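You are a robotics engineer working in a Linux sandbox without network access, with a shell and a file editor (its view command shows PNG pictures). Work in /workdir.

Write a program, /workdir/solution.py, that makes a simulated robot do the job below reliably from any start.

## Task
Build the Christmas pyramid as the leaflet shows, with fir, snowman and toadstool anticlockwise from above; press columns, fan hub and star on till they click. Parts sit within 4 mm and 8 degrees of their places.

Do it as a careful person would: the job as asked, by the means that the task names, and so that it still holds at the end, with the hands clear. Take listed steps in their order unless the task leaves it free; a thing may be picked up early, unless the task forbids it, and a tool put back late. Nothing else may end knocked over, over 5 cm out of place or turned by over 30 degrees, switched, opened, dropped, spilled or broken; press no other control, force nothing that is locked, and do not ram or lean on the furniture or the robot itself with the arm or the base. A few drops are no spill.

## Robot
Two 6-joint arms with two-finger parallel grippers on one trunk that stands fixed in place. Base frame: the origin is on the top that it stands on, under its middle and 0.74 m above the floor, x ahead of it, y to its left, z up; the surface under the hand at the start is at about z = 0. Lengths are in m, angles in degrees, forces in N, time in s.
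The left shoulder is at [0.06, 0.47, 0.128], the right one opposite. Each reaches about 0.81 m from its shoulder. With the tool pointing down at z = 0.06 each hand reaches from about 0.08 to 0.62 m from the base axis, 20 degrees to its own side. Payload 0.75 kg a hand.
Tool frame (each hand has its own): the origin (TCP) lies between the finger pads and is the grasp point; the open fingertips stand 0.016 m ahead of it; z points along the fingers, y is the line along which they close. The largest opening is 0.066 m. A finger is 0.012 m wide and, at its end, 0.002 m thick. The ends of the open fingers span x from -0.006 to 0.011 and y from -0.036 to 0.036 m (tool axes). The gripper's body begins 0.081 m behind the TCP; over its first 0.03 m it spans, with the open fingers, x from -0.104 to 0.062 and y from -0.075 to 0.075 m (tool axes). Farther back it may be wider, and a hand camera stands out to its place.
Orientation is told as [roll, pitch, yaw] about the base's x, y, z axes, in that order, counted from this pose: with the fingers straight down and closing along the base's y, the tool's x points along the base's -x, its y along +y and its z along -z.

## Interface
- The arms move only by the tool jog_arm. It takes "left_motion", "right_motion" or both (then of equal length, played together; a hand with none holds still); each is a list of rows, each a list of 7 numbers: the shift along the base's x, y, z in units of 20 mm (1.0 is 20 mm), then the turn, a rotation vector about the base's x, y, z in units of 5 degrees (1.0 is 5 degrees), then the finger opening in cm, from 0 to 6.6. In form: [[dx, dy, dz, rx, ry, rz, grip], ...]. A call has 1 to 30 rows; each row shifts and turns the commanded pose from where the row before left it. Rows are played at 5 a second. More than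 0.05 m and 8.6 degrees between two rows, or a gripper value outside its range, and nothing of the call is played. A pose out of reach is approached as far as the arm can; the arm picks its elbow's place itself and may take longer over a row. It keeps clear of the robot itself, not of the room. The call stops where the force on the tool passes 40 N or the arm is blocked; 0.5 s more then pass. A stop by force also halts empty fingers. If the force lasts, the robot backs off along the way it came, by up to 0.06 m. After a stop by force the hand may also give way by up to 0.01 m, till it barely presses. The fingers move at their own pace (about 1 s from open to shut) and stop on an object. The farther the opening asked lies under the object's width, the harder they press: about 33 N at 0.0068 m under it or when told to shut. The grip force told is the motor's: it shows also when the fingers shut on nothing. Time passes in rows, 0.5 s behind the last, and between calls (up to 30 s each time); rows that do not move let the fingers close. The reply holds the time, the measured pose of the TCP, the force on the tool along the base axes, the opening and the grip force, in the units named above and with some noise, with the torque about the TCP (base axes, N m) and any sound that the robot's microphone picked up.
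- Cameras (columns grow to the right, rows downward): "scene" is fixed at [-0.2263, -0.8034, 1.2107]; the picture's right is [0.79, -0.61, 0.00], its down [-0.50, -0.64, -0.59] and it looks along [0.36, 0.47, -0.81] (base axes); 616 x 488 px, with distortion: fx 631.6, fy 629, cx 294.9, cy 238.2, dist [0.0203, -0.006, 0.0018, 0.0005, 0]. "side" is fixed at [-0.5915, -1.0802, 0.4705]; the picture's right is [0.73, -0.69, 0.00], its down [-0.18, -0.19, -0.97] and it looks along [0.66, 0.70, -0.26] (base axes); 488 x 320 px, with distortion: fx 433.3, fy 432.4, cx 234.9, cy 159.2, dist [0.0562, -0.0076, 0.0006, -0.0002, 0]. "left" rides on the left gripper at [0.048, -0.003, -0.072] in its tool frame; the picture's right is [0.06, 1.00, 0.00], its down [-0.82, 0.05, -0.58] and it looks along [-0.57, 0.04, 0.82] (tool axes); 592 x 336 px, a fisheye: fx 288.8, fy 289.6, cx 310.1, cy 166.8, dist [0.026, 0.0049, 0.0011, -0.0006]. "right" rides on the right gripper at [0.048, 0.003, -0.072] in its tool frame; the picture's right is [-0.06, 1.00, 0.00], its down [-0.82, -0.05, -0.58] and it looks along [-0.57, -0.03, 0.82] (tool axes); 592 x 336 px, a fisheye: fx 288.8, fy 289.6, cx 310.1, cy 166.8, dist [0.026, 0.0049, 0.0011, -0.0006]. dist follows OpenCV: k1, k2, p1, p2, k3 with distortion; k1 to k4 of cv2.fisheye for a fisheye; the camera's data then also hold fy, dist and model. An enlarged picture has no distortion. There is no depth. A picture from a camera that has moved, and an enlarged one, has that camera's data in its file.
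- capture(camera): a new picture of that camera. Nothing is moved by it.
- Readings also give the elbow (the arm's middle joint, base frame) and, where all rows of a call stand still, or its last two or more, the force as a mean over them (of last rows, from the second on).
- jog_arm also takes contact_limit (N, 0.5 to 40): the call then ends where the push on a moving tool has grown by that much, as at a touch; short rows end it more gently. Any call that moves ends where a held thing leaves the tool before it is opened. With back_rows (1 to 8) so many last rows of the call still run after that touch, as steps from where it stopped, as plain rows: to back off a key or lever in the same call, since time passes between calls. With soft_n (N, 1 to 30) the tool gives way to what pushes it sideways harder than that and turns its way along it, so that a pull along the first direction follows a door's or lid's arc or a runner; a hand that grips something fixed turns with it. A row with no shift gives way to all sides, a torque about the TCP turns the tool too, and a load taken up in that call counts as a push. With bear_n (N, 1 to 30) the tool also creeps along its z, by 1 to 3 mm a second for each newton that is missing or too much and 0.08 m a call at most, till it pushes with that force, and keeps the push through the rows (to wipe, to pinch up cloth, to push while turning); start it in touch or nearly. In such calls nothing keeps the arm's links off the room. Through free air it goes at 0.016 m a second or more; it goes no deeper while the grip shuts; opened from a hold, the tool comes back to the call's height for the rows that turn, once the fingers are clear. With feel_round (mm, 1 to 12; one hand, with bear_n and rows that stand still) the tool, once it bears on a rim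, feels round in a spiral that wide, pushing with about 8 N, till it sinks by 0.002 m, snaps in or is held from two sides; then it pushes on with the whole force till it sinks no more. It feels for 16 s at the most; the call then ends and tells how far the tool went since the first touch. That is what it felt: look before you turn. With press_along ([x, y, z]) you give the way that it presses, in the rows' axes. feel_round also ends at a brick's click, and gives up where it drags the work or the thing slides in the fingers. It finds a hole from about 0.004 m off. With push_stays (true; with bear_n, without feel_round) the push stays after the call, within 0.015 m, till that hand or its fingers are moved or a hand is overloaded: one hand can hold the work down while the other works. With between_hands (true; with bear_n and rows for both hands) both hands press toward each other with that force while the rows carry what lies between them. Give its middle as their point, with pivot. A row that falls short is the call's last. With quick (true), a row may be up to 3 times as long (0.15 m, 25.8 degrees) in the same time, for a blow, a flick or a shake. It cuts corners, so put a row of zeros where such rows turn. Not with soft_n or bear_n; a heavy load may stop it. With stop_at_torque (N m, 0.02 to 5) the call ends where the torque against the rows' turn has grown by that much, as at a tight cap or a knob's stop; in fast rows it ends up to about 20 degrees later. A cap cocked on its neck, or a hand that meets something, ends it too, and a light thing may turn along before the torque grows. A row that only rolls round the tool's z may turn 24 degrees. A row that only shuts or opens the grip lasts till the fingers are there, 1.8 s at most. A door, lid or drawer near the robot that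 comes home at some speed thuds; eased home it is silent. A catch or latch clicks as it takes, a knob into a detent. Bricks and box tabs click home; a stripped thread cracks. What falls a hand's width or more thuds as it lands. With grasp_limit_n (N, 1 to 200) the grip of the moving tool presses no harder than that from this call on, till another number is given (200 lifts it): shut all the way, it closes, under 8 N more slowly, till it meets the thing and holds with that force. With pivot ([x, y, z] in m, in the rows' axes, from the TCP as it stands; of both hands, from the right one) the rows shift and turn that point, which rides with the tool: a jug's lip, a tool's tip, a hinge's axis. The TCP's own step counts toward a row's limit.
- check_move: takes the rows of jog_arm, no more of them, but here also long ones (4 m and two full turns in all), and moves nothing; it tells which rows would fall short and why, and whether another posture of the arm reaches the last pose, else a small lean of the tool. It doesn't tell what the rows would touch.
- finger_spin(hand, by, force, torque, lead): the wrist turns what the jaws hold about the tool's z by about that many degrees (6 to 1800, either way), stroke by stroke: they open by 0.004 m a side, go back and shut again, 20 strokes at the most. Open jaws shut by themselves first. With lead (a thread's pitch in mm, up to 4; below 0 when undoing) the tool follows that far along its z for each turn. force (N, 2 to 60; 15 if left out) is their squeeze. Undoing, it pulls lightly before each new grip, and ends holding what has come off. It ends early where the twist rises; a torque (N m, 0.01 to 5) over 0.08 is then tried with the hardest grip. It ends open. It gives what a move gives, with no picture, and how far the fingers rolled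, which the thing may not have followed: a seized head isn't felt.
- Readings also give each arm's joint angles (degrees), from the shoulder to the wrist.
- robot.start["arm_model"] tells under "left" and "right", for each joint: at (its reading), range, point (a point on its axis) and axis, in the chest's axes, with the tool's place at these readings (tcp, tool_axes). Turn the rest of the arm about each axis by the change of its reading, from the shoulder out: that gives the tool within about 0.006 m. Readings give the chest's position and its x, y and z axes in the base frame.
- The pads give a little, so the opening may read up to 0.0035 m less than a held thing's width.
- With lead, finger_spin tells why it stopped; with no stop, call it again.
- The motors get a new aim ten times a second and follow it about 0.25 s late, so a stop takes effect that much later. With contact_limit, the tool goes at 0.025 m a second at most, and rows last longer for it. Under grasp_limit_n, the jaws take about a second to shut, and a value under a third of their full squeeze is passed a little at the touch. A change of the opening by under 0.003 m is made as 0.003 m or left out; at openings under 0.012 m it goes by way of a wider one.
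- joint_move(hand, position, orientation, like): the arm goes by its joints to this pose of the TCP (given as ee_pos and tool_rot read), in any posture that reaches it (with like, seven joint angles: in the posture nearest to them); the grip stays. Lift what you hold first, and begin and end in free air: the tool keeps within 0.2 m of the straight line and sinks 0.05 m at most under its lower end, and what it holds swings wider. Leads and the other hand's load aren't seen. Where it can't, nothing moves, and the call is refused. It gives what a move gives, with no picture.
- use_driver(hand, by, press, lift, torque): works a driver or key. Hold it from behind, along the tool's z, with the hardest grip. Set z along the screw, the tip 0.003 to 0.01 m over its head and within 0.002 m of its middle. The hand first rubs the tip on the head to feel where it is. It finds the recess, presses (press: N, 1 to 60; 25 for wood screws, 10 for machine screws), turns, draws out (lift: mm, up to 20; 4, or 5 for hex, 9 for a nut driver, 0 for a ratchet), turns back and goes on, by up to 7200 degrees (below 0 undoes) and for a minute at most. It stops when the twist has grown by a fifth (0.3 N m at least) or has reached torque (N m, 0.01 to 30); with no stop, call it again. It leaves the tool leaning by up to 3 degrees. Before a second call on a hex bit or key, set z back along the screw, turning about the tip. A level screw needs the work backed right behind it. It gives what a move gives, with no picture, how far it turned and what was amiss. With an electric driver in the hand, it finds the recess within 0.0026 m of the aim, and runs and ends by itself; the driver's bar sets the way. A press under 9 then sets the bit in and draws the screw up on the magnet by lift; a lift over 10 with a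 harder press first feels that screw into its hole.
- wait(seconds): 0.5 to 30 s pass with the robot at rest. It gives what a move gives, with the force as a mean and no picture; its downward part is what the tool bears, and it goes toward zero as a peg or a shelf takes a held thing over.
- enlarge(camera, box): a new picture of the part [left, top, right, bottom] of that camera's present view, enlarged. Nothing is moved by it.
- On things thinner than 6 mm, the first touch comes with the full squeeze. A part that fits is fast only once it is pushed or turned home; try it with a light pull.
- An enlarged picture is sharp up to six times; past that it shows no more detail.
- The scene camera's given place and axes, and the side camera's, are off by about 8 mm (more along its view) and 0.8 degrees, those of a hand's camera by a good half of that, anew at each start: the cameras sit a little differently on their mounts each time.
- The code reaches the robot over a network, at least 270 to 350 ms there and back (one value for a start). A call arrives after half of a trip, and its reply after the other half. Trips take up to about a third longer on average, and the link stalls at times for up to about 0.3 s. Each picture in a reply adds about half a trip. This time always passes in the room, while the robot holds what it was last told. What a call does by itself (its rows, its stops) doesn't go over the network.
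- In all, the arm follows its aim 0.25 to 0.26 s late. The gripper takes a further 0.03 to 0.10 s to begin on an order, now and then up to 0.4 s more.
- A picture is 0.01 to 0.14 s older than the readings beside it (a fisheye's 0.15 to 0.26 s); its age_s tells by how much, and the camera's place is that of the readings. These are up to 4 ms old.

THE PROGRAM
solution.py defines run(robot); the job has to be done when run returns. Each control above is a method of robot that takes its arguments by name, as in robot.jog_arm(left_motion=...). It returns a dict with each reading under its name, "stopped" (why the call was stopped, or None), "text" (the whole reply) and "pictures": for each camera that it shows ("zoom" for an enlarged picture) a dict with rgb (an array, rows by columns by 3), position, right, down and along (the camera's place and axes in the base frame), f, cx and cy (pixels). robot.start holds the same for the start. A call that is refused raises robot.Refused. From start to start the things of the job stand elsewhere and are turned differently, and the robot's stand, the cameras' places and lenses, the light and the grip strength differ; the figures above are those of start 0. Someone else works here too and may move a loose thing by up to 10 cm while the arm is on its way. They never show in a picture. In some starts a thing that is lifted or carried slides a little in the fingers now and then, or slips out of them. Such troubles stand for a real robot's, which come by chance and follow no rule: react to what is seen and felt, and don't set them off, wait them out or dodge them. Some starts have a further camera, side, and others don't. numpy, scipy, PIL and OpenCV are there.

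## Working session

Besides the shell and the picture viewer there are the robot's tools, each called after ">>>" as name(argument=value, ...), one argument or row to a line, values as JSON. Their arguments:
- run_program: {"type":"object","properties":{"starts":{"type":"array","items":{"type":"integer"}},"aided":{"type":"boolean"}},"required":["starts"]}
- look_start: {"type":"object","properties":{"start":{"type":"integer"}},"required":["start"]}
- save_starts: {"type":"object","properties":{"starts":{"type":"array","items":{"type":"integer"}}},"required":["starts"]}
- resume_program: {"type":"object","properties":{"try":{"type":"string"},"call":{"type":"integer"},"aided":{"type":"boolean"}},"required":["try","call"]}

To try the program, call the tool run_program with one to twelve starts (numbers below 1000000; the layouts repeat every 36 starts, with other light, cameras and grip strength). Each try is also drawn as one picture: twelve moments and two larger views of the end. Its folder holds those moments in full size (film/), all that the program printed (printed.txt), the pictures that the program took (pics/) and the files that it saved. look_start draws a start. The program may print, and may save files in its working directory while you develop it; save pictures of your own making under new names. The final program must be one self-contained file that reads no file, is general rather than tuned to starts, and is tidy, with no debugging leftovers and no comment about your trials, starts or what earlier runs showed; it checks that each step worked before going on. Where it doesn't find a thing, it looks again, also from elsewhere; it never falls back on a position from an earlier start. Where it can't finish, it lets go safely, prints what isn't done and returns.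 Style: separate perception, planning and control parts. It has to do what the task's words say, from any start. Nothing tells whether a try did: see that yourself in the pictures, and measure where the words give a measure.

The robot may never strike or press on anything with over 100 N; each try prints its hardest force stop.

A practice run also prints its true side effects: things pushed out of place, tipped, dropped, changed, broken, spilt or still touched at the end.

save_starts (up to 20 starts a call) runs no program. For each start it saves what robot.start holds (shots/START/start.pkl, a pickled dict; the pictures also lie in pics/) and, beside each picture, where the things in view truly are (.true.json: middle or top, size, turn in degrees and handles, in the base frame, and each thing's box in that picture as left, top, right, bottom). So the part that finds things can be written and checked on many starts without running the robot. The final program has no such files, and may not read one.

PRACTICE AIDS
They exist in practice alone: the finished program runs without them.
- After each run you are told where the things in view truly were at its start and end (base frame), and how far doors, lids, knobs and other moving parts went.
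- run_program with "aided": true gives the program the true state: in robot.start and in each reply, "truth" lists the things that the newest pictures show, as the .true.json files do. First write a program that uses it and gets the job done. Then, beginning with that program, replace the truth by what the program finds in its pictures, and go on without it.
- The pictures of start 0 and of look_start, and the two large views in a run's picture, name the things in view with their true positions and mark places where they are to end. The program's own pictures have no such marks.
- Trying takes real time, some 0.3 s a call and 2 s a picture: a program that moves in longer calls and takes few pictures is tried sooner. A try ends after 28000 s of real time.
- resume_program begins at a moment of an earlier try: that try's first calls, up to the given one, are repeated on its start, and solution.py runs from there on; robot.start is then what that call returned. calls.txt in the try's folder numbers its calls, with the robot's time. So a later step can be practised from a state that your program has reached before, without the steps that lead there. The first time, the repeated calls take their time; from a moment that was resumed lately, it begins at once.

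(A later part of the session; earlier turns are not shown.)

```bash
cd /workdir; cat src/45_detect.py src/50_chain.py src/55_space.py
```

```text
# ----------------------------------------------------------------------------
# Perception: finding things
# ----------------------------------------------------------------------------

GOOD_FIT = 0.5


def bodies_near(things, kind, pose):
    """The bodies that could hide a thing at this pose, or be seen behind it."""
    middle = apply(pose, kind.middle)
    return [thing.body for thing in things if norm(thing.middle - middle) < thing.kind.radius + kind.radius + 0.12]


def best_views(views, kind, pose, count):
    """The views that show most of a thing at this pose."""
    points = apply(pose, kind.coarse[::max(1, len(kind.coarse) // 30)])
    worth = []
    for view in views:
        pixels = view.project(points)
        shown = view.lens.shows(pixels) & (view.cast(pixels, view.riders)[3] < 0)
        worth.append(shown.mean() ** 2 * view.scale(points.mean(0)))
    return [views[i] for i in np.argsort(worth)[::-1][:count] if worth[i] > 0.1 * max(worth)]


def resting(kind):
    """What is known beforehand of a thing that lies level."""
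    return spread(0.02, 0.3, 20, rise=0.15 * MM)


def settle(views, kind, guess, things, prior=None, reach=None):
    """Fit a thing to the views that show it best."""
    prior = resting(kind) if prior is None else prior
    return fit_body(best_views(views, kind, guess, 3), kind.meshes, guess, prior, bodies_near(things, kind, guess),
                    reach or max(6 * MM, 0.1 * kind.radius), most=260)


def patches(view, kind, things, most=8):
    """Pixels in the middle of patches of a kind's paint that no known thing accounts for."""
    size = kind.radius * view.scale(view.on_level(view.lens.size / 2, 0)[0]) / 2
    open_ = 1 - cv2.dilate(view.covered(thing.body for thing in things), np.ones((9, 9), np.uint8))
    table = view.likeness(TABLE)
    paint = (np.maximum(view.likeness(kind.paint) - 0.6 * table - 0.3, 0) * open_)[::2, ::2]
    weight = cv2.GaussianBlur(paint, (0, 0), max(1.0, 0.45 * size)) * cv2.blur(table[::2, ::2], (int(4 * size) + 3,) * 2)
    peaks = np.argwhere((weight == cv2.dilate(weight, np.ones((int(size) | 1,) * 2, np.uint8))) & (weight > 0.006))
    return sorted(((weight[y, x], (2.0 * x, 2.0 * y)) for y, x in peaks), reverse=True)[:most]


def poses_at(view, pixel, kind, rests, things):
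    """The poses, out of these rests at all turns, that suit a patch best."""
    matches = []
    for rest in rests:
        middle = apply(rest, kind.middle)
        place = view.on_level(pixel, middle[2])[0] * [1, 1, 0]
        folds = kind.folds if abs(rest[2, 2]) > 0.99 else 1
        for yaw in np.arange(0, 360 / folds, 15) * DEG if folds else [0.0]:
            pose = upright(place, yaw) @ shifted(rest, -middle * [1, 1, 0])
            matches.append(slide_to_match(view, kind.meshes, pose, 0.7 * kind.radius,
                                          bodies_near(things, kind, pose), level=True))
    return [pose for pose, score in sorted(matches, key=lambda match: -match[1])[:2] if score > 0.2]


def find(views, kind, things, count=1, rests=None, within=None, prior=None):
    """Up to so many more things of a kind in these views, the best fit first."""
    rests = kind.rests[:1] if rests is None else rests
    seeds = [(weight, view, pixel) for view in views for weight, pixel in patches(view, kind, things)]
    found, tried = [], []
    for _, view, pixel in sorted(seeds, key=lambda seed: -seed[0]):
        place = view.on_level(pixel, apply(rests[0], kind.middle)[2])[0]
        sure = [thing for thing in found if thing.quality > 0.72]
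        if len(sure) >= count or len(tried) >= 6 + 3 * count:
            break
        if (within and not within(place) or sum(norm(place - other) < kind.radius for other in tried) >= 2
                or any(norm(place - thing.middle) < 0.7 * kind.radius for thing in sure)):
            continue
        tried.append(place)
        for guess in poses_at(view, pixel, kind, rests, things + sure):
            fit = settle(views, kind, guess, things + sure, prior)
            if fit.quality > GOOD_FIT:
                found = distinct(found + [Thing(kind, fit.pose, fit.quality)])
            if fit.quality > 0.72:
                break
    return found[:count]


def distinct(things):
    """Of things that take up the same room, the one that fits best."""
    kept = []
    for thing in sorted(things, key=lambda thing: -thing.quality):
        points = apply(thing.pose, thing.kind.coarse)
        if all(np.mean(cdist(points, apply(other.pose, other.kind.coarse)).min(1) < 7 * MM) < 0.3 for other in kept):
            kept.append(thing)
    return kept


def find_in_holder(views, kind, holder, things):
    """The things of a kind that stand in their places on a rack or tray."""
    found = []
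    for slot in SLOTS[kind]:
        guess = holder.pose @ slot
        fit = settle(views, kind, guess, things, spread(2 * MM, 1.5, 5, 0.3 * MM), 3 * MM)
        if fit.quality > GOOD_FIT:
            found.append(Thing(kind, fit.pose, fit.quality))
    return distinct(found)


def spin_to_match(view, thing, scenery):
    """The pose of a thing that turns freely, with all that is fitted to it, that suits a picture best."""
    meshes = [mesh.moved(inverse(thing.pose) @ member.pose) for member in thing.family for mesh in member.kind.meshes]
    marks = [mesh for mesh in meshes if norm(mesh.centre[:2]) > 8 * MM]
    axle = [mesh for mesh in meshes if mesh not in marks]

    def score(turn):
        pose = thing.pose @ upright((0, 0, 0), turn)
        outline = Outline(view, marks, pose, scenery + [(axle, pose)], most=100)
        count = outline.plain.sum()
        return outline.best_shift(max(3.0, 2 * MM * view.scale(thing.middle)))[1] * count / (count + 8) if count else 0.0

    present = score(0.0)
    if present > 0.45:
        return thing.pose
    span = 180 if thing.fitted else 180 / thing.kind.folds
    best, turn = max((score(turn) - 0.02 * abs(turn), turn) for turn in np.arange(-span, span, 6) * DEG)
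    trace(f"spin {thing.kind.name} {present:.2f} -> {best:.2f} at {turn / DEG:.0f}", 1)  # dev
    return thing.pose @ upright((0, 0, 0), turn if best > present + 0.08 else 0.0)


def on_bench(point):
    return 0.02 < point[0] < 0.7 and abs(point[1]) < 0.6


def find_loose(views, wanted, things):
    """The holders and as many loose parts as wanted; the usual poses are tried first for all kinds."""
    found = []

    def add(kind, more):
        found.extend(more[:wanted[kind] - sum(thing.kind is kind for thing in found)])

    def lacking():
        counts = ((kind, count - sum(thing.kind is kind for thing in found)) for kind, count in wanted.items())
        return ((kind, count) for kind, count in counts if count > 0)

    for kind, count in lacking():
        for holder in [thing for thing in found if thing.kind is HOLDERS.get(kind)]:
            add(kind, find_in_holder(views, kind, holder, things + found))
        count -= sum(thing.kind is kind for thing in found)
        add(kind, find(views, kind, things + found, count, within=on_bench) if count else [])
    for kind, count in lacking():
        add(kind, find(views, kind, things + found, count, kind.rests[:5], on_bench, spread(0.02, 15, 20, 8 * MM)))
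    return found


def find_leaflet(views):
    """The leaflet, by the long straight front that it makes on the table."""
    cell = 5 * MM
    grid = np.mgrid[0.2:0.8:cell, -0.6:0.6:cell, 0:1].reshape(3, -1).T
    votes, looks = np.zeros(len(grid)), np.zeros(len(grid))
    for view in views:
        pixels = view.project(grid)
        shown = np.flatnonzero(view.lens.shows(pixels))
        x, y = pixels[shown].astype(int).T
        free = 1 - view.covered([])[y, x]
        votes[shown] += free * (2 * view.likeness(TABLE)[y, x] - 1)
        looks[shown] += free
    plan = (votes / np.maximum(looks, 1)).reshape(120, -1)

    def mean_of(x0, x1, y0, y1):
        means = cv2.blur(plan, (y1 - y0, x1 - x0), borderType=cv2.BORDER_CONSTANT)
        return np.roll(means, (-(x0 + x1) // 2, -(y0 + y1) // 2), (0, 1))

    parts = np.array([mean_of(-4, 0, -42, 42), -mean_of(0, 14, -42, 42), mean_of(-1, 5, 43, 49), mean_of(-1, 5, -49, -43),
                      -mean_of(0, 6, 36, 42), -mean_of(0, 6, -42, -36)])
    score = parts.sum(0) + 2 * parts.min(0)
    guess = upright(grid[score.argmax()])
    fit = fit_body(best_views(views, LEAFLET, guess, 4), LEAFLET.meshes, guess, spread(0.01, 0.1, 2, 0.2 * MM), reach=0.01)
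    return Thing(LEAFLET, fit.pose if fit.count else guess, fit.quality)


# ----------------------------------------------------------------------------
# Planning: the arm's joints
# ----------------------------------------------------------------------------

def about(axis, angles):
    """Rotation matrices about the y (1) or z (2) axis."""
    angles = np.asarray(angles, float)
    i, j = ((2, 0), (0, 1))[axis - 1]
    turn = np.zeros(angles.shape + (3, 3))
    turn[..., axis, axis] = 1
    turn[..., i, i] = turn[..., j, j] = np.cos(angles)
    turn[..., j, i] = np.sin(angles)
    turn[..., i, j] = -np.sin(angles)
    return turn


class Chain:
    """Waist, shoulder, elbow and a spherical wrist, measured from the robot's arm model."""

    AXES = (2, 1, 1, 2, 1, 2)
    SOFTNESS = np.array([3.0, 1.72, 1.58, 5.6, 5.6, 5.6]) * DEG
    HAND_WEIGHT = 10.0
    WIDEST_SWING = 74 * DEG
    PLAY = np.array([0.27, 0.09, 0.13, 0.18, 0.18, 0.18]) * DEG

    def __init__(self, model, chest):
        used = [i for i, axis in enumerate(model["axis"]) if norm(axis) > 0.5]
        points = np.array(model["point"])[used] + chest
        sense = np.array([1.0 if axis == 1 else np.sign(model["axis"][0][2]) for axis in self.AXES])
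        self.limits = np.sort(np.array(model["range"])[used] * DEG * sense[:, None], 1)
        self.shoulder = points[1]
        waist, lift = np.array(model["at"])[used][:2] * DEG * sense[:2]
        self.upper = (points[2] - points[1]) @ about(2, waist) @ about(1, lift) * [1, 0, 1]
        self.fore = norm(points[4] - points[2])
        self.hand = norm(np.array(model["tcp"]) + chest - points[4])

    def links(self, joints):
        """Axes of the joints, the points that they pass through, and the pose of the tool."""
        turn, turns = np.eye(3), []
        for axis, angle in zip(self.AXES, joints):
            turn = turn @ about(axis, angle)
            turns.append(turn)
        elbow = self.shoulder + turns[1] @ self.upper
        wrist = elbow + turns[2][:, 2] * self.fore
        axes = np.array([each[:, axis] for each, axis in zip(turns, self.AXES)])
        points = np.array([self.shoulder, self.shoulder, elbow, wrist, wrist, wrist])
        return axes, points, frame(turn, wrist + turn[:, 2] * self.hand)

    def forward(self, joints):
        return self.links(joints)[2]

    def jacobian(self, joints):
        axes, points, tool = self.links(joints)
        return np.c_[np.cross(axes, tool[:3, 3] - points), axes].T

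    def solve(self, pose):
        """Joint angles for tool poses, elbow up; NaN where the arm is too short."""
        reach = pose[..., :3, 3] - self.hand * pose[..., :3, 2] - self.shoulder
        waist = np.arctan2(reach[..., 1], reach[..., 0])
        length, upper = np.linalg.norm(reach, axis=-1), norm(self.upper)
        slant = np.arctan2(np.hypot(reach[..., 0], reach[..., 1]), reach[..., 2])
        crook = np.arctan2(self.upper[0], self.upper[2])
        with np.errstate(invalid="ignore"):
            lift = slant - crook - np.arccos((upper ** 2 + length ** 2 - self.fore ** 2) / (2 * upper * length))
            bend = crook + np.arccos((length ** 2 - upper ** 2 - self.fore ** 2) / (2 * upper * self.fore))
        rest = np.swapaxes(about(2, waist) @ about(1, lift + bend), -1, -2) @ pose[..., :3, :3]
        return np.stack([waist, lift, bend, np.arctan2(rest[..., 1, 2], rest[..., 0, 2]),
                         np.arccos(np.clip(rest[..., 2, 2], -1, 1)),
                         np.arctan2(rest[..., 2, 1], -rest[..., 2, 0])], -1)

    def leeway(self, joints):
        """Least distance of any joint from its stop or from a singular posture (radians)."""
        low, high = self.limits.T.copy()
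        low[2], low[4] = 16 * DEG, 10 * DEG
        low[3], high[3] = -130 * DEG, 130 * DEG
        waist = 6 * (self.WIDEST_SWING - np.abs(joints[..., 0]))
        return np.nan_to_num(np.minimum(np.minimum(joints - low, high - joints).min(-1), waist), nan=-1.0)

    def line(self, start, end):
        """Postures that take the tool straight from one pose to another."""
        twist = twist_between(start, end)
        shares = np.linspace(0, 1, 2 + int(norm(twist[:3]) / 0.015))
        return self.solve(np.array([nudged(start, twist * share) for share in shares]))

    def give(self, joints, push=0.0):
        """How far each joint yields to the arm's weight and to a downward push (N), and to friction."""
        axes, points, tool = self.links(joints)

        def moment(weight_at):
            arm = weight_at - points
            return axes[:, 1] * arm[:, 0] - axes[:, 0] * arm[:, 1]

        load = moment(apply(tool, EZ * -0.138)) - push / self.HAND_WEIGHT * moment(apply(tool, EZ * 0.009))
        load[1:2] += 0.56 * moment(points[2])[1:2]
        load[1:3] += 0.23 * moment(points[3])[1:3]
        sag = load * self.SOFTNESS
        return sag, self.PLAY + 0.49 * np.abs(sag)

# ----------------------------------------------------------------------------
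# Planning: keeping clear
# ----------------------------------------------------------------------------

def balls(points, radius):
    points = np.reshape(points, (-1, 3))
    return np.c_[points, np.broadcast_to(radius, len(points))]


def beads(start, end, radius):
    """A rod as a string of balls."""
    return balls(np.linspace(start, end, 2 + int(norm(np.subtract(end, start)) / radius * 1.5)), radius)


def stand_balls(chains):
    """The robot's mast and the feet of its arms."""
    parts = [beads((0, 0, 0.03), (0, 0, 0.1), 0.047), beads((0, 0, 0.1), (-0.2, 0, 0.53), 0.042),
             balls([polar(0.035, k * 45 * DEG, 0.02) for k in range(8)], 0.022)]
    for chain in chains:
        foot = chain.shoulder * [1, 1, 0]
        parts += [balls([foot + polar(0.1, k * 7.5 * DEG) for k in range(48)], 0.012),
                  balls([foot + polar(0.05, k * 20 * DEG, z) for k in range(18) for z in (0.03, 0.058)], 0.022),
                  balls(chain.shoulder - EZ * 0.012, 0.095)]
    return np.vstack(parts)


def arm_balls(chain, joints):
    """A whole arm as an obstacle for the other."""
    _, points, tool = chain.links(joints)
    return np.vstack([beads(points[1], points[2], 0.045), beads(points[2], points[3], 0.04),
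                      beads(points[3], tool[:3, 3], 0.045),
                      beads(*apply(tool, [(0, -0.06, -0.08), (0, 0.06, -0.08)]), 0.03),
                      beads(*apply(tool, [(-0.085, 0, -0.115), (0.045, 0, -0.09)]), 0.04)])


def planes_of(corners):
    """Outward planes of a six-sided piece given by two rings of four corners."""
    a, b, c = corners[[[0, 4, 0, 1, 2, 3], [1, 5, 1, 2, 3, 0], [2, 6, 5, 6, 7, 4]],]
    normals = unit(np.cross(b - a, c - a))
    normals *= np.sign(np.sum(normals * (a - corners.mean(0)), 1))[:, None]
    return np.c_[normals, -np.sum(normals * a, 1)]


class Hand:
    """The gripper at one opening, and the box round what it holds, in the tool's frame."""

    def __init__(self, gap, load=None):
        pieces = [(piece + EY * gap / 2) * [1, side, 1] for piece in FINGER for side in (1, -1)] + PALM
        slack = [0, 0, 2, 2, 3, 3] + [4] * len(PALM)
        if load is not None:
            pieces, slack = pieces + [apply(load.pose, load.kind.box)], slack + [0]
        self.corners = np.vstack(pieces)
        self.slack = np.array(slack, np.float32) * MM
        self.planes = np.stack([planes_of(piece) for piece in pieces], 1).reshape(-1, 4).astype(np.float32)

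    def distances(self, points):
        heights = self.planes[:, :3] @ points.T.astype(np.float32) + self.planes[:, 3:]
        return (heights.reshape(6, len(self.slack), -1).max(0) - self.slack[:, None]).min(0)


class Space:
    """What one arm has to keep clear of: balls on the skin of things, and a floor."""

    HORIZON = 0.05
    WAYS_OUT = unit([EZ] + [polar(1, k * 45 * DEG, rise) for k in range(8) for rise in (0.2, 1.2)])

    def __init__(self, chain, things, fixed, floor=0.0, focus=()):
        self.chain, self.floor, self.things = chain, floor, list(things)
        parts = [fixed]
        for thing in things:
            coarse = apply(thing.pose, thing.kind.coarse)
            if any(norm(point - thing.middle) < thing.kind.radius + 0.06 for point in focus):
                fine = apply(thing.pose, thing.kind.fine)
                parts.append(balls(fine[cdist(fine, focus).min(1) < 0.06], 0.0))
                coarse = coarse[cdist(coarse, focus).min(1) > 0.055]
            parts.append(balls(coarse, 2 * MM))
        self.balls = np.vstack(parts).astype(np.float32)
        self.low, self.high = self.balls[:, :3] - self.balls[:, 3:], self.balls[:, :3] + self.balls[:, 3:]
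        self.tall = self.balls[self.high[:, 2] > 0.13]

    def clearance(self, hand, joints):
        """Least distance of hand and forearm from anything."""
        _, points, tool = self.chain.links(joints)
        corners = apply(tool, hand.corners)
        low, high = corners.min(0), corners.max(0)
        near = np.all((self.high > low - self.HORIZON) & (self.low < high + self.HORIZON), 1)
        near = np.vstack([self.balls[near], beads(points[1], points[2], 0.07)])
        to_hand = hand.distances((near[:, :3] - tool[:3, 3]) @ tool[:3, :3]) - near[:, 3]
        forearm = beads(points[2], points[3], 0.04)
        to_arm = cdist(forearm[:, :3], self.tall[:, :3]).min(0) - self.tall[:, 3] - 0.04
        to_floor = (corners[:, 2].reshape(-1, 8).min(1) - hand.slack).min() - self.floor
        return float(min(self.HORIZON, to_floor, to_hand.min(), to_arm.min()))

    def sweep(self, hand, start, end):
        """How far the fastest corner of the hand travels."""
        track = [apply(self.chain.forward(joints), hand.corners) for joints in np.linspace(start, end, 5)]
        return np.linalg.norm(np.diff(track, axis=0), axis=2).max(1).sum()

    def passable(self, hand, start, end, margin):
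        """Whether a straight way keeps the margin, which may shrink toward an end that is tighter."""
        length = self.sweep(hand, start, end) + 1e-6
        first, last = (self.clearance(hand, joints) - 1.5 * MM for joints in (start, end))
        gone = 0.0
        while gone < length:
            need = min(margin, min(first, 0.7 * first) + 0.12 * gone, min(last, 0.7 * last) + 0.12 * (length - gone))
            spare = self.clearance(hand, start + (end - start) * gone / length) - need
            if spare < 0:
                return False
            gone += spare + max(0.5 * need, 3 * MM)
        return True

    def escape(self, hand, joints, margin):
        """Postures that lead step by step from a tight place into the open."""
        way = [joints]
        for _ in range(6):
            room = self.clearance(hand, way[-1])
            if room > 1.2 * margin:
                break
            tool = self.chain.forward(way[-1])
            steps = self.chain.solve(np.array([shifted(tool, 0.022 * direction) for direction in self.WAYS_OUT]))
            gains = [(self.clearance(hand, step) + 4 * MM * direction[2], number)
                     for number, (step, direction) in enumerate(zip(steps, self.WAYS_OUT)) if self.chain.leeway(step) > 0]
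            free = (steps[number] for _, number in sorted(gains, reverse=True) if all(
                self.clearance(hand, between) > min(room, 6 * MM) - 1.5 * MM
                for between in np.linspace(way[-1], steps[number], 5)[1:]))
            step = next(free, None)
            if step is None:
                break
            way.append(step)
        return way

    def exits(self, hand, joints, margin):
        """Postures in the open that can be reached straight from this one."""
        tool = self.chain.forward(joints)
        shifts = [up * EZ - back * tool[:3, 2] for up, back in ((0.05, 0), (0.03, 0.05), (0.11, 0), (0.08, 0.1))]
        others = [self.chain.solve(shifted(tool, shift)) for shift in shifts]
        others += [joints - np.eye(6)[1] * lift * DEG for lift in (12, 26)]
        return [joints] + [other for other in others if self.chain.leeway(other) > 0
                           and self.clearance(hand, other) > margin and self.passable(hand, joints, other, margin)]

    def open_route(self, hand, start, goal, margin):
        if self.passable(hand, start, goal, margin):
            return [start, goal]
        ways, entries = [], self.exits(hand, goal, margin)
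        for out in self.exits(hand, start, margin):
            for back in entries:
                ways.append([start, out, back, goal])
                for share in (0.15, 0.5, 0.85):
                    for lift in (-12, -30):
                        over = out + (back - out) * share
                        over[1:3] = np.array([lift, 70 - lift]) * DEG
                        ways.append([start, out, over, back, goal])
        ways.sort(key=lambda way: sum(travel(a, b) for a, b in zip(way, way[1:])))
        for way in ways[1:120]:
            if (all(self.clearance(hand, over) > margin for over in way[2:-2])
                    and all(self.passable(hand, a, b, margin) for a, b in zip(way[1:-2], way[2:-1]))):
                return way
        return None

    def route(self, hand, start, goal):
        """Waypoints from start to goal in the joints, or None."""
        for margin in (0.022, 0.013):
            if self.passable(hand, start, goal, margin):
                return [start, goal]
            out, back = self.escape(hand, start, margin), self.escape(hand, goal, margin)
            way = self.open_route(hand, out[-1], back[-1], margin)
            if way is not None:
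                return out[:-1] + way + back[-2::-1]
        return None


def travel(start, end):
    """A measure of how long a move between postures takes, in rows."""
    return np.linalg.norm((end - start) / (np.array([4.5, 4.5, 6, 8, 8, 8]) * DEG), axis=-1)


# ----------------------------------------------------------------------------
# Planning: where to look from
# ----------------------------------------------------------------------------

LOOK_TURNS = np.array([rot(polar(lean * DEG, bearing * DEG)) @ rot(EZ * roll * DEG) @ TOOL_DOWN
                       for lean in (0, 14, 28, 42, 56) for bearing in range(0, 360, 30 if lean else 360)
                       for roll in range(0, 360, 30)])


def viewpoints(chain, mount, target, distances, raised):
    """Postures that put the target that far above the middle of the picture, with their lines of sight."""
    sights = LOOK_TURNS @ mount[:3, :3] @ [0, -np.sin(raised), np.cos(raised)]
    poses = np.tile(np.eye(4), (len(distances), len(sights), 1, 1))
    poses[..., :3, :3] = LOOK_TURNS
    poses[..., :3, 3] = target - np.multiply.outer(distances, sights) - LOOK_TURNS @ mount[:3, 3]
    joints = chain.solve(poses)
    good = (chain.leeway(joints) > 8 * DEG) & (joints[..., 2] > 35 * DEG)
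    return joints[good], np.multiply.outer(distances, sights)[good]


def share_in_sight(space, eye, points, ignore=()):
    """The share of these points that no other thing hides from the eye."""
    rays, ranges = unit(points - eye), np.linalg.norm(points - eye, axis=1)
    clear = np.ones(len(points), bool)
    for thing in space.things:
        towards = thing.middle - eye
        if thing not in ignore and np.any(towards @ towards - (rays @ towards) ** 2 < thing.kind.radius ** 2):
            for mesh in thing.kind.meshes:
                hit, distance, _ = mesh.cast(apply(inverse(thing.pose), eye), rays @ thing.pose[:3, :3])
                clear[hit[distance < ranges[hit] - 2 * MM]] = False
    return clear.mean()
```

```bash
cd /workdir; cat src/58_calibration.py src/60_grips.py src/70_arm.py
```

```text
# ----------------------------------------------------------------------------
# Perception: what an arm's readings and its camera's told place are off by
# ----------------------------------------------------------------------------

class Calibration:
    """Joint offsets and camera mount, found from sightings of one thing that stands on the table."""

    DOUBT = np.r_[np.array([1.5, 1.5, 1.5, 3, 3, 3]) * DEG, np.full(3, 4.5 * MM), np.full(3, 0.5 * DEG),
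                  0.03, 0.03, 0.3 * MM, 0.05 * DEG, 0.05 * DEG, 0.2]
    NOISE = np.diag(np.r_[np.full(3, 0.15 * MM), np.full(3, 0.08 * DEG)] ** 2)

    def __init__(self, chain, told_mount):
        self.chain, self.told_mount = chain, told_mount
        self.errors = np.zeros(18)
        self.information = np.diag(self.DOUBT ** -2.0)
        self.sightings, self.anchor, self.waist = [], np.eye(4), 0.0

    @property
    def offsets(self):
        return self.errors[:6] + np.eye(6)[0] * self.waist

    @property
    def mount(self):
        return nudged(self.told_mount, self.errors[6:12])

    @property
    def target(self):
        return nudged(self.anchor, self.errors[12:])

    def camera(self, read_joints):
        return self.chain.forward(read_joints + self.offsets) @ self.mount

    def rates(self, read_joints):
        """How the target's pose, as the camera has it, changes with each error (base axes)."""
        axes, points, tool = self.chain.links(read_joints + self.offsets)
        origin, turn = self.target[:3, 3], tool[:3, :3]
        eye = apply(tool, self.mount[:3, 3])
        return np.vstack([-np.c_[np.cross(axes, origin - points), axes], -np.c_[turn.T, np.zeros((3, 3))],
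                          -np.c_[np.cross(turn.T, origin - eye), turn.T], np.eye(6)]).T

    def doubt(self, read_joints):
        """Covariance of where the target will be seen from this posture."""
        rates = self.rates(read_joints)
        return rates @ np.linalg.solve(self.information, rates.T)

    def gain(self, read_joints):
        """How much a sighting from this posture would tell."""
        return np.linalg.slogdet(4 * self.NOISE + self.doubt(read_joints))[1]

    def restart(self, pose):
        """Take a target that stands near this pose, and forget the sightings so far."""
        self.sightings, self.anchor = [], upright(pose[:3, 3] * [1, 1, 0], heading(pose))
        self.errors[12:] = 0

    def add(self, read_joints, camera, fit):
        """Take in one more sighting; returns how far each is off, in its own standard deviations."""
        weight = np.linalg.inv(np.linalg.inv(fit.information + spread(0.1, 30)) + self.NOISE)
        self.sightings.append((read_joints, inverse(camera) @ fit.pose, weight))
        for _ in range(6):
            self.information, pull, misses = np.diag(self.DOUBT ** -2.0), -self.errors / self.DOUBT ** 2, []
            for joints, seen, weight in self.sightings:
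                miss = twist_between(self.target, self.camera(joints) @ seen)
                misses.append(np.sqrt(miss @ weight @ miss / 6))
                rates = self.rates(joints)
                trusted = rates.T @ weight / max(1.0, misses[-1] / 2)
                self.information += trusted @ rates
                pull += trusted @ miss
            self.errors += np.linalg.solve(self.information, pull)
        return np.array(misses)

    def swing(self, angle):
        """Turn the arm's waist offset and its target alike, which no sighting of its own can tell."""
        turn = upright(self.chain.shoulder, angle) @ frame(None, -self.chain.shoulder)
        self.anchor = turn @ self.anchor
        self.errors[12:15], self.errors[15:] = turn[:3, :3] @ self.errors[12:15], turn[:3, :3] @ self.errors[15:]
        self.waist += angle


def reconcile(first, second):
    """Swing both arms till they agree on where the base stands; returns what is left over."""
    rates = np.array([np.r_[np.cross(EZ, each.target[:3, 3] - each.chain.shoulder)[:2], 0.1] for each in (first, second)])
    apart = np.r_[(second.target - first.target)[:2, 3], 0.1 * wrap(heading(second.target) - heading(first.target), 120 * DEG)]
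    system = np.vstack([rates.T * [1, -1], 0.02 * np.eye(2)])
    angles = np.linalg.lstsq(system, np.r_[apart, -0.02 * first.waist, -0.02 * second.waist], rcond=None)[0]
    first.swing(angles[0])
    second.swing(angles[1])
    return norm((second.target - first.target)[:2, 3])


# ----------------------------------------------------------------------------
# Planning: how to hold a part, and by which way to bring it to its place
# ----------------------------------------------------------------------------

PAD_X, TIP_Z = 3.8 * MM, 16.3 * MM
EYE_IN_TOOL = np.array([0.048, 0, -0.072])
STANDOFF = 0.06


class Grip:
    """The tool's pose in a part's frame, with the openings before, in and after the hold."""

    def __init__(self, point, closing, tilt, width, bite, cost):
        along = rot(closing * tilt) @ -EZ
        axes = np.c_[np.cross(closing, along), closing, along]
        self.pose = frame(axes, point - axes @ [PAD_X, 0, TIP_Z - bite])
        seen_from_above = np.exp(-(angle_between(apply(self.pose, EYE_IN_TOOL) - point, EZ) / (24 * DEG)) ** 2)
        self.pad = np.array([PAD_X, 0, TIP_Z - bite])
        self.point, self.width, self.cost = point, width, cost + 0.8 * tilt ** 2 + 1.5 * seen_from_above
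        self.wide = min(WIDEST, width + 11 * MM)
        self.hand = Hand(self.wide)

    def suits(self, kind):
        """Whether the hand, shut on the part, touches it with the pads alone."""
        points = apply(inverse(self.pose), kind.fine)
        pads = points[:, 2] > -12 * MM
        distances = Hand(self.width).distances(points)
        return distances[pads].min() > -0.4 * MM and distances[~pads].min(initial=1) > 0.5 * MM


def pinches(point, width, bite, cost=0.0, closings=(EY,)):
    """Grips on one spot (mm) at all tilts; the fingertips reach past that spot by the bite."""
    return [Grip(np.array(point) * MM, closing, tilt * DEG, width * MM, bite * MM, cost)
            for closing in closings for tilt in range(-90, 91, 10)]


GRIPS = {kind: [grip for grip in grips if grip.suits(kind)] for kind, grips in {
    TURNTABLE: pinches((0, 0, 80), 12.9, 9) + pinches((0, 0, 58), 12.9, 9, 0.3),
    FIR: pinches((0, 0, 26.8), 21.8, 8),
    SNOWMAN: pinches((0, 0, 48), 13.8, 4) + pinches((0, 0, 40), 21.7, 9, 0.5),
    TOADSTOOL: pinches((0, 0, 26.6), 28, 8),
    COLUMN: pinches((0, 0, 98), 19.8, 9) + pinches((0, 0, 47.6), 18.1, 9, 1.0),
    TAPER: pinches((0, 0, 48), 13.7, 9) + pinches((0, 0, 36), 13.7, 6, 0.5),
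    YOKE: pinches((26, 0, 7.5), 13.2, 3.5, 0, (EY, -EY)) + pinches((42, 0, 7.5), 13.2, 3.5, 0.5, (EY, -EY)),
    HUB: pinches((0, 0, 12), 57.3, 7),
    VANE: pinches((10, 0, 8.5), 9.8, 4, 0, (EY, -EY)) + pinches((15, 0, 7), 9.8, 5, 0.3, (EY, -EY)),
    STAR: pinches((0, 0, 8.5), 17.9, 4, 0, (EX, EY)) + pinches((0, 0, 18.5), 22.2, 5, 0.5, (EX,))
    + pinches((0, 0, 33.7), 10, 9, 1.0),
}.items()}


def turns_about_z(angles):
    return np.array([upright((0, 0, 0), angle) for angle in angles])


def backed(tool, distance=STANDOFF):
    """Tool poses drawn back along their own axis."""
    return tool @ frame(None, EZ * -distance)


def raised(tool, height):
    return frame(None, EZ * height) @ tool


def strain(chain, joints):
    """How ill postures suit fine work; infinite where they cannot be taken."""
    stretch = np.maximum(62 * DEG - joints[..., 2], 0) / (12 * DEG)
    straight = np.maximum(30 * DEG - joints[..., 4], 0) / (12 * DEG)
    twist = joints[..., 3] / (70 * DEG)
    return np.where(chain.leeway(joints) > 6 * DEG, stretch ** 2 + straight ** 2 + twist ** 2, np.inf)


class Holds:
    """All ways for one arm to hold a part at some poses; their room is checked only on demand."""

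    def __init__(self, arm, kind, poses, spaces, rise):
        self.arm, self.spaces, self.rise, chain = arm, spaces, rise, arm.chain
        spins = turns_about_z(np.arange(0, 360 / kind.folds, 15) * DEG if kind in (TURNTABLE, HUB) else [0])
        self.grips = GRIPS[kind] * len(spins)
        in_part = np.array([spin @ grip.pose for spin in spins for grip in GRIPS[kind]])
        self.tools = np.array(poses)[:, None, None] @ turns_about_z(kind.turns) @ in_part[:, None]
        self.costs = strain(chain, chain.solve(self.tools)) + np.array([[grip.cost] for grip in self.grips]) / 2
        for other in (backed(self.tools), raised(self.tools, rise)):
            self.costs += 0.2 * strain(chain, chain.solve(other))
        for tool in arm.shunned:
            apart = (self.tools - tool)[..., :3, :] / [0.6, 0.6, 0.6, 0.04]
            self.costs += 5 * np.exp(-np.sum(apart ** 2, (-2, -1)))
        if not kind.folds:
            self.costs += (self.tools[..., 2, 1] / 0.2) ** 2
        for number, grip in enumerate(self.grips):
            hand, tools = grip.hand, self.tools[:, number]
            heights = tools[..., 2, :3] @ hand.corners.T + tools[..., 2, 3:] - np.repeat(hand.slack, 8)
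            self.costs[:, number][heights.min(-1) < 1.2 * MM] = np.inf
        self.checked = np.zeros(self.costs.shape, bool)

    @property
    def least(self):
        return self.costs.min(2)

    def tool(self, pose, grip):
        return self.tools[pose, grip, self.costs[pose, grip].argmin()]

    def settled(self, pose, grip):
        """Check the room for the cheapest turn of this hold; True if that was known already."""
        index = pose, grip, self.costs[pose, grip].argmin()
        if self.checked[index]:
            return True
        self.checked[index] = True
        tool, hand, room = self.tools[index], self.grips[grip].hand, np.inf
        for other, extra in ((tool, 0), (backed(tool), 4 * MM), (raised(tool, self.rise), 0),
                             (backed(tool, STANDOFF / 2), 0), (raised(tool, self.rise / 2), 0)):
            room = min(room, self.spaces[pose].clearance(hand, self.arm.chain.solve(other)) - extra)
            if room < 1 * MM:
                break
        self.costs[index] += np.inf if room < 1 * MM else (max(7 * MM - room, 0) / (4 * MM)) ** 2
        return False


Leg = namedtuple("Leg", "arm grip pick place goal cost")


def direct_leg(starts, ends):
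    """The cheapest way for one arm from the start to one of the ends, or None."""
    for _ in range(4000):
        costs = np.array([start.least + end.least for start, end in zip(starts, ends)])
        side, goal, grip = np.unravel_index(costs.argmin(), costs.shape)
        start, end = starts[side], ends[side]
        if np.isinf(costs.min()):
            break
        if start.settled(0, grip) and end.settled(goal, grip):
            return Leg(start.arm, start.grips[grip], start.tool(0, grip), end.tool(goal, grip), goal, costs.min())
    return None


def leg_to_stop(starts, stops, ends):
    """The first leg of the cheapest way that puts the part down once in between, or None."""
    for _ in range(6000):
        first = np.array([start.least + stop.least for start, stop in zip(starts, stops)])
        second = np.array([stop.least + end.least.min(0) for stop, end in zip(stops, ends)])
        costs = first.min((0, 2)) + second.min((0, 2))
        goal = costs.argmin()
        if np.isinf(costs[goal]):
            break
        side, grip = np.unravel_index(first[:, goal].argmin(), first[:, goal].shape)
        next_side, next_grip = np.unravel_index(second[:, goal].argmin(), second[:, goal].shape)
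        start, stop, end = starts[side], stops[side], ends[next_side]
        if (start.settled(0, grip) and end.settled(end.least[:, next_grip].argmin(), next_grip)
                and stop.settled(goal, grip) and stops[next_side].settled(goal, next_grip)):
            return Leg(start.arm, start.grips[grip], start.tool(0, grip), stop.tool(goal, grip), goal, costs[goal])
    return None


def stopping_poses(part, things, stand):
    """Poses on free spots of the table where a part can be put down and taken anew."""
    kind = part.kind
    taken = np.vstack([stand[:, :3]] + [apply(thing.pose, thing.kind.coarse) for thing in things if thing is not part])
    spots = np.mgrid[0.14:0.5:0.02, -0.44:0.45:0.02, 0:1].reshape(3, -1).T
    rests = {VANE: VANE.rests[:1], STAR: [STAR.rests[0], np.eye(4)]}.get(kind, [np.eye(4)])
    breadth = np.hypot(*(apply(rests[0], kind.verts) - apply(rests[0], kind.middle))[:, :2].T).max()
    room = np.minimum(cdist(spots[:, :2], taken[:, :2]).min(1) - breadth, 0.07)
    chosen = []
    for wanted in (part.middle, (0.3, 0.25, 0), (0.3, -0.25, 0), (0.22, 0.1, 0), (0.22, -0.1, 0), (0.4, 0.1, 0)):
        best = np.argmax(4 * room - np.linalg.norm(spots - wanted, axis=1))
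        if room[best] > 0.015 and best not in chosen:
            chosen.append(best)
    yaws = np.arange(0, 360, 20) * DEG if kind in (VANE, STAR) else np.arange(0, 120, 20) * DEG if kind.folds else [0.0]
    return [upright(spots[index], yaw) @ shifted(rest, -apply(rest, kind.middle) * [1, 1, 0])
            for index in chosen for rest in rests for yaw in yaws]

# ----------------------------------------------------------------------------
# Control: one arm
# ----------------------------------------------------------------------------

class Setback(Exception):
    """A step did not go as planned; the job takes stock and tries again."""


def tool_pose(position, angles):
    return frame(Rotation.from_euler("xyz", angles, degrees=True).as_matrix() @ TOOL_DOWN, position)


def tool_values(pose):
    """Position and angles of a pose, as finely as the robot keeps them."""
    angles = Rotation.from_matrix(pose[:3, :3] @ TOOL_DOWN).as_euler("xyz", degrees=True)
    return np.round(pose[:3, 3], 4).tolist(), np.round(angles, 1).tolist()


class Arm:
    """An arm with its camera, moved with allowance for its sag, its friction and its calibration."""

    def __init__(self, robot, side):
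        self.robot, self.side, self.reply = robot, side, robot.start
        self.chain = Chain(robot.start["arm_model"][side], np.array(robot.start["chest position"]))
        self.lens = Lens(robot.start["pictures"][side])
        self.calibration = Calibration(self.chain, inverse(self.read_pose) @ told_pose(robot.start["pictures"][side]))
        self.opening, self.load, self.clicked = WIDEST, None, False
        self.command = self.read_pose
        self.tint = np.zeros(3)
        self.shunned = []

    def reading(self, name):
        return self.reply[f"{self.side}_{name}"]

    @property
    def read_pose(self):
        return tool_pose(self.reading("ee_pos"), self.reading("tool_rot"))

    @property
    def joints(self):
        return self.chain.solve(self.read_pose) + self.calibration.offsets

    @property
    def tool(self):
        return self.chain.forward(self.joints)

    @property
    def gap(self):
        return self.reading("finger_gap")

    @property
    def hand(self):
        return Hand(max(self.gap, self.opening), self.load)

    def aim(self, joints, sense=0.0, push=0.0):
        """The pose to ask for so that the joints slide to these angles in this sense, or stay there."""
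        sag, play = self.chain.give(joints, push)
        return self.chain.forward(joints - self.calibration.offsets - sag + sense * play)

    def take_over(self):
        """Give the robot a command that is known exactly, where the arm stands."""
        position, angles = tool_values(self.aim(self.joints))
        self.reply = self.robot.joint_move(hand=self.side, position=position, orientation=angles,
                                           like=self.reading("joint angles"))
        self.command = tool_pose(position, angles)

    def play(self, aims, **options):
        """Send these poses as rows; a call that is cut short is a setback."""
        rows, ends, last = [], [], self.command
        for aim in aims:
            start, twist = last, twist_between(last, aim)
            parts = 1 + int(max(norm(twist[:3]) / 0.049, norm(twist[3:]) / DEG / 8.3))
            for part in range(1, parts + 1):
                ends.append(tool_pose(*tool_values(nudged(start, twist * part / parts))))
                step, last = twist_between(last, ends[-1]), ends[-1]
                rows.append(np.r_[step[:3] / 0.02, step[3:] / DEG / 5, self.opening * 100].tolist())
        for first in range(0, len(rows), 30):
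            self.reply = self.robot.jog_arm(**{self.side + "_motion": rows[first:first + 30]}, **options)
            self.command = ends[first:first + 30][-1]
            self.clicked |= any(sound in self.reply["text"] for sound in ("snap", "click"))
            if self.reply["stopped"] or "out of reach" in self.reply["text"]:
                self.command = self.read_pose
                raise Setback(f"the {self.side} arm was stopped: {self.reply['stopped'] or 'out of reach'}")

    def aims_along(self, waypoints, pace, space=None):
        """Aims that lead the joints through the waypoints at a pace (m a row), slower where it is tight."""
        path = [waypoints[0]]
        for start, end in zip(waypoints, waypoints[1:]):
            path += list(np.linspace(start, end, 2 + int(2 * travel(start, end)))[1:])
        tools = [self.chain.forward(joints) for joints in path]
        twists = np.array([twist_between(a, b) for a, b in zip(tools, tools[1:])])
        lengths = np.maximum(np.linalg.norm(twists[:, :3], axis=1), 0.3 * np.linalg.norm(twists[:, 3:], axis=1))
        hand = self.hand
        room = np.array([space.clearance(hand, joints) if space else 1.0 for joints in path])
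        paces = np.minimum(pace, 0.006 + 0.8 * np.maximum(np.minimum(room[1:], room[:-1]), 0))
        marks = np.r_[0, np.cumsum(lengths / paces + 1e-9)]
        speeds = np.ones(int(marks[-1]) + 3)
        speeds[[0, 1, -2, -1]] = 0.35, 0.75, 0.6, 0.2
        times = np.r_[0, np.cumsum(speeds)] / speeds.sum() * marks[-1]
        path = np.stack([np.interp(times, marks, column) for column in np.transpose(path)], 1)
        senses = np.clip(np.diff(path, axis=0) / np.diff(times)[:, None] / (3 * pace * DEG), -1, 1)
        return [self.aim(joints, sense) for joints, sense in zip(path, np.vstack([senses[:1], senses]))], path[-1]

    def follow(self, waypoints, pace, space=None):
        """Go through the waypoints and come to rest with the joints unstrained."""
        aims, end = self.aims_along(waypoints, pace, space)
        self.play(aims + [aims[-1], self.aim(end)])

    def move(self, space, goal):
        """Go to a posture by a way that keeps clear; False if there is none."""
        way = space.route(self.hand, self.joints, goal)
        if way is not None:
            self.follow(way, 0.034 if self.load else 0.044, space)
        return way is not None

    def set_fingers(self, opening):
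        self.opening = opening
        self.play([self.command])

    def glide(self, goal, pace):
        """Take the tool straight to a pose."""
        way = self.chain.line(self.tool, goal)
        if np.isnan(way).any():
            raise Setback(f"the {self.side} arm is too short")
        self.follow(way, pace)

    def land(self, way, point, tolerance, tries, pace):
        """Run along a way till a point of the tool ends close enough to its aim; returns the miss."""
        bias, goal = np.zeros(6), self.chain.forward(way[-1])
        for attempt in range(tries):
            back, _ = self.aims_along([self.joints, way[0] - bias], 2 * pace)
            aims, end = self.aims_along(way - bias, pace)
            self.play(back + aims + [aims[-1], self.aim(end)])
            miss = apply(self.tool, point) - apply(goal, point)
            trace(f"land {miss * 1e3} j{(self.joints - way[-1]) / DEG}", 2)  # dev
            if norm(miss / tolerance) < 1 + 0.15 * attempt:
                break
            bias += (self.joints - way[-1]) / (1.2 + 0.6 * attempt)
        return miss

    def bear(self, push):
        """Press straight down with about this force (N) for a moment, then ease off."""
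        joints = self.joints
        sense = np.clip((self.chain.solve(raised(self.tool, -MM)) - joints) / (0.05 * DEG), -1, 1)
        self.play([self.aim(joints, sense, push * share) for share in (0.3, 0.6, 0.85, 1, 1)])

    def ease(self):
        self.play([self.aim(self.joints)])

    def shoot(self, point, size=1.0):
        """An enlarged picture of what lies within this size round a point."""
        local = apply(inverse(self.tool @ self.calibration.mount), point)
        half = np.clip(size / 2 / norm(local) * self.lens.focal[0], 40, self.lens.size[1] / 2 - 1)
        middle = np.clip(self.lens.project(local)[0], half, self.lens.size - half)
        picture = self.robot.enlarge(camera=self.side, box=[int(v) for v in (*(middle - half), *(middle + half))])
        picture = picture["pictures"]["zoom"]
        view = View(picture, np.eye(4), self.tint)
        view.side, view.gap = self.side, self.gap
        view.read_joints = self.chain.solve(told_pose(picture) @ inverse(self.calibration.told_mount))
        return self.locate(view)

    def locate(self, view):
        """Give one of this arm's views the pose that the present calibration implies."""
        view.pose = self.calibration.camera(view.read_joints)
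        view.tool = view.pose @ inverse(self.calibration.mount)
        view.riders = finger_bodies(view.tool, view.gap)
        return view
```

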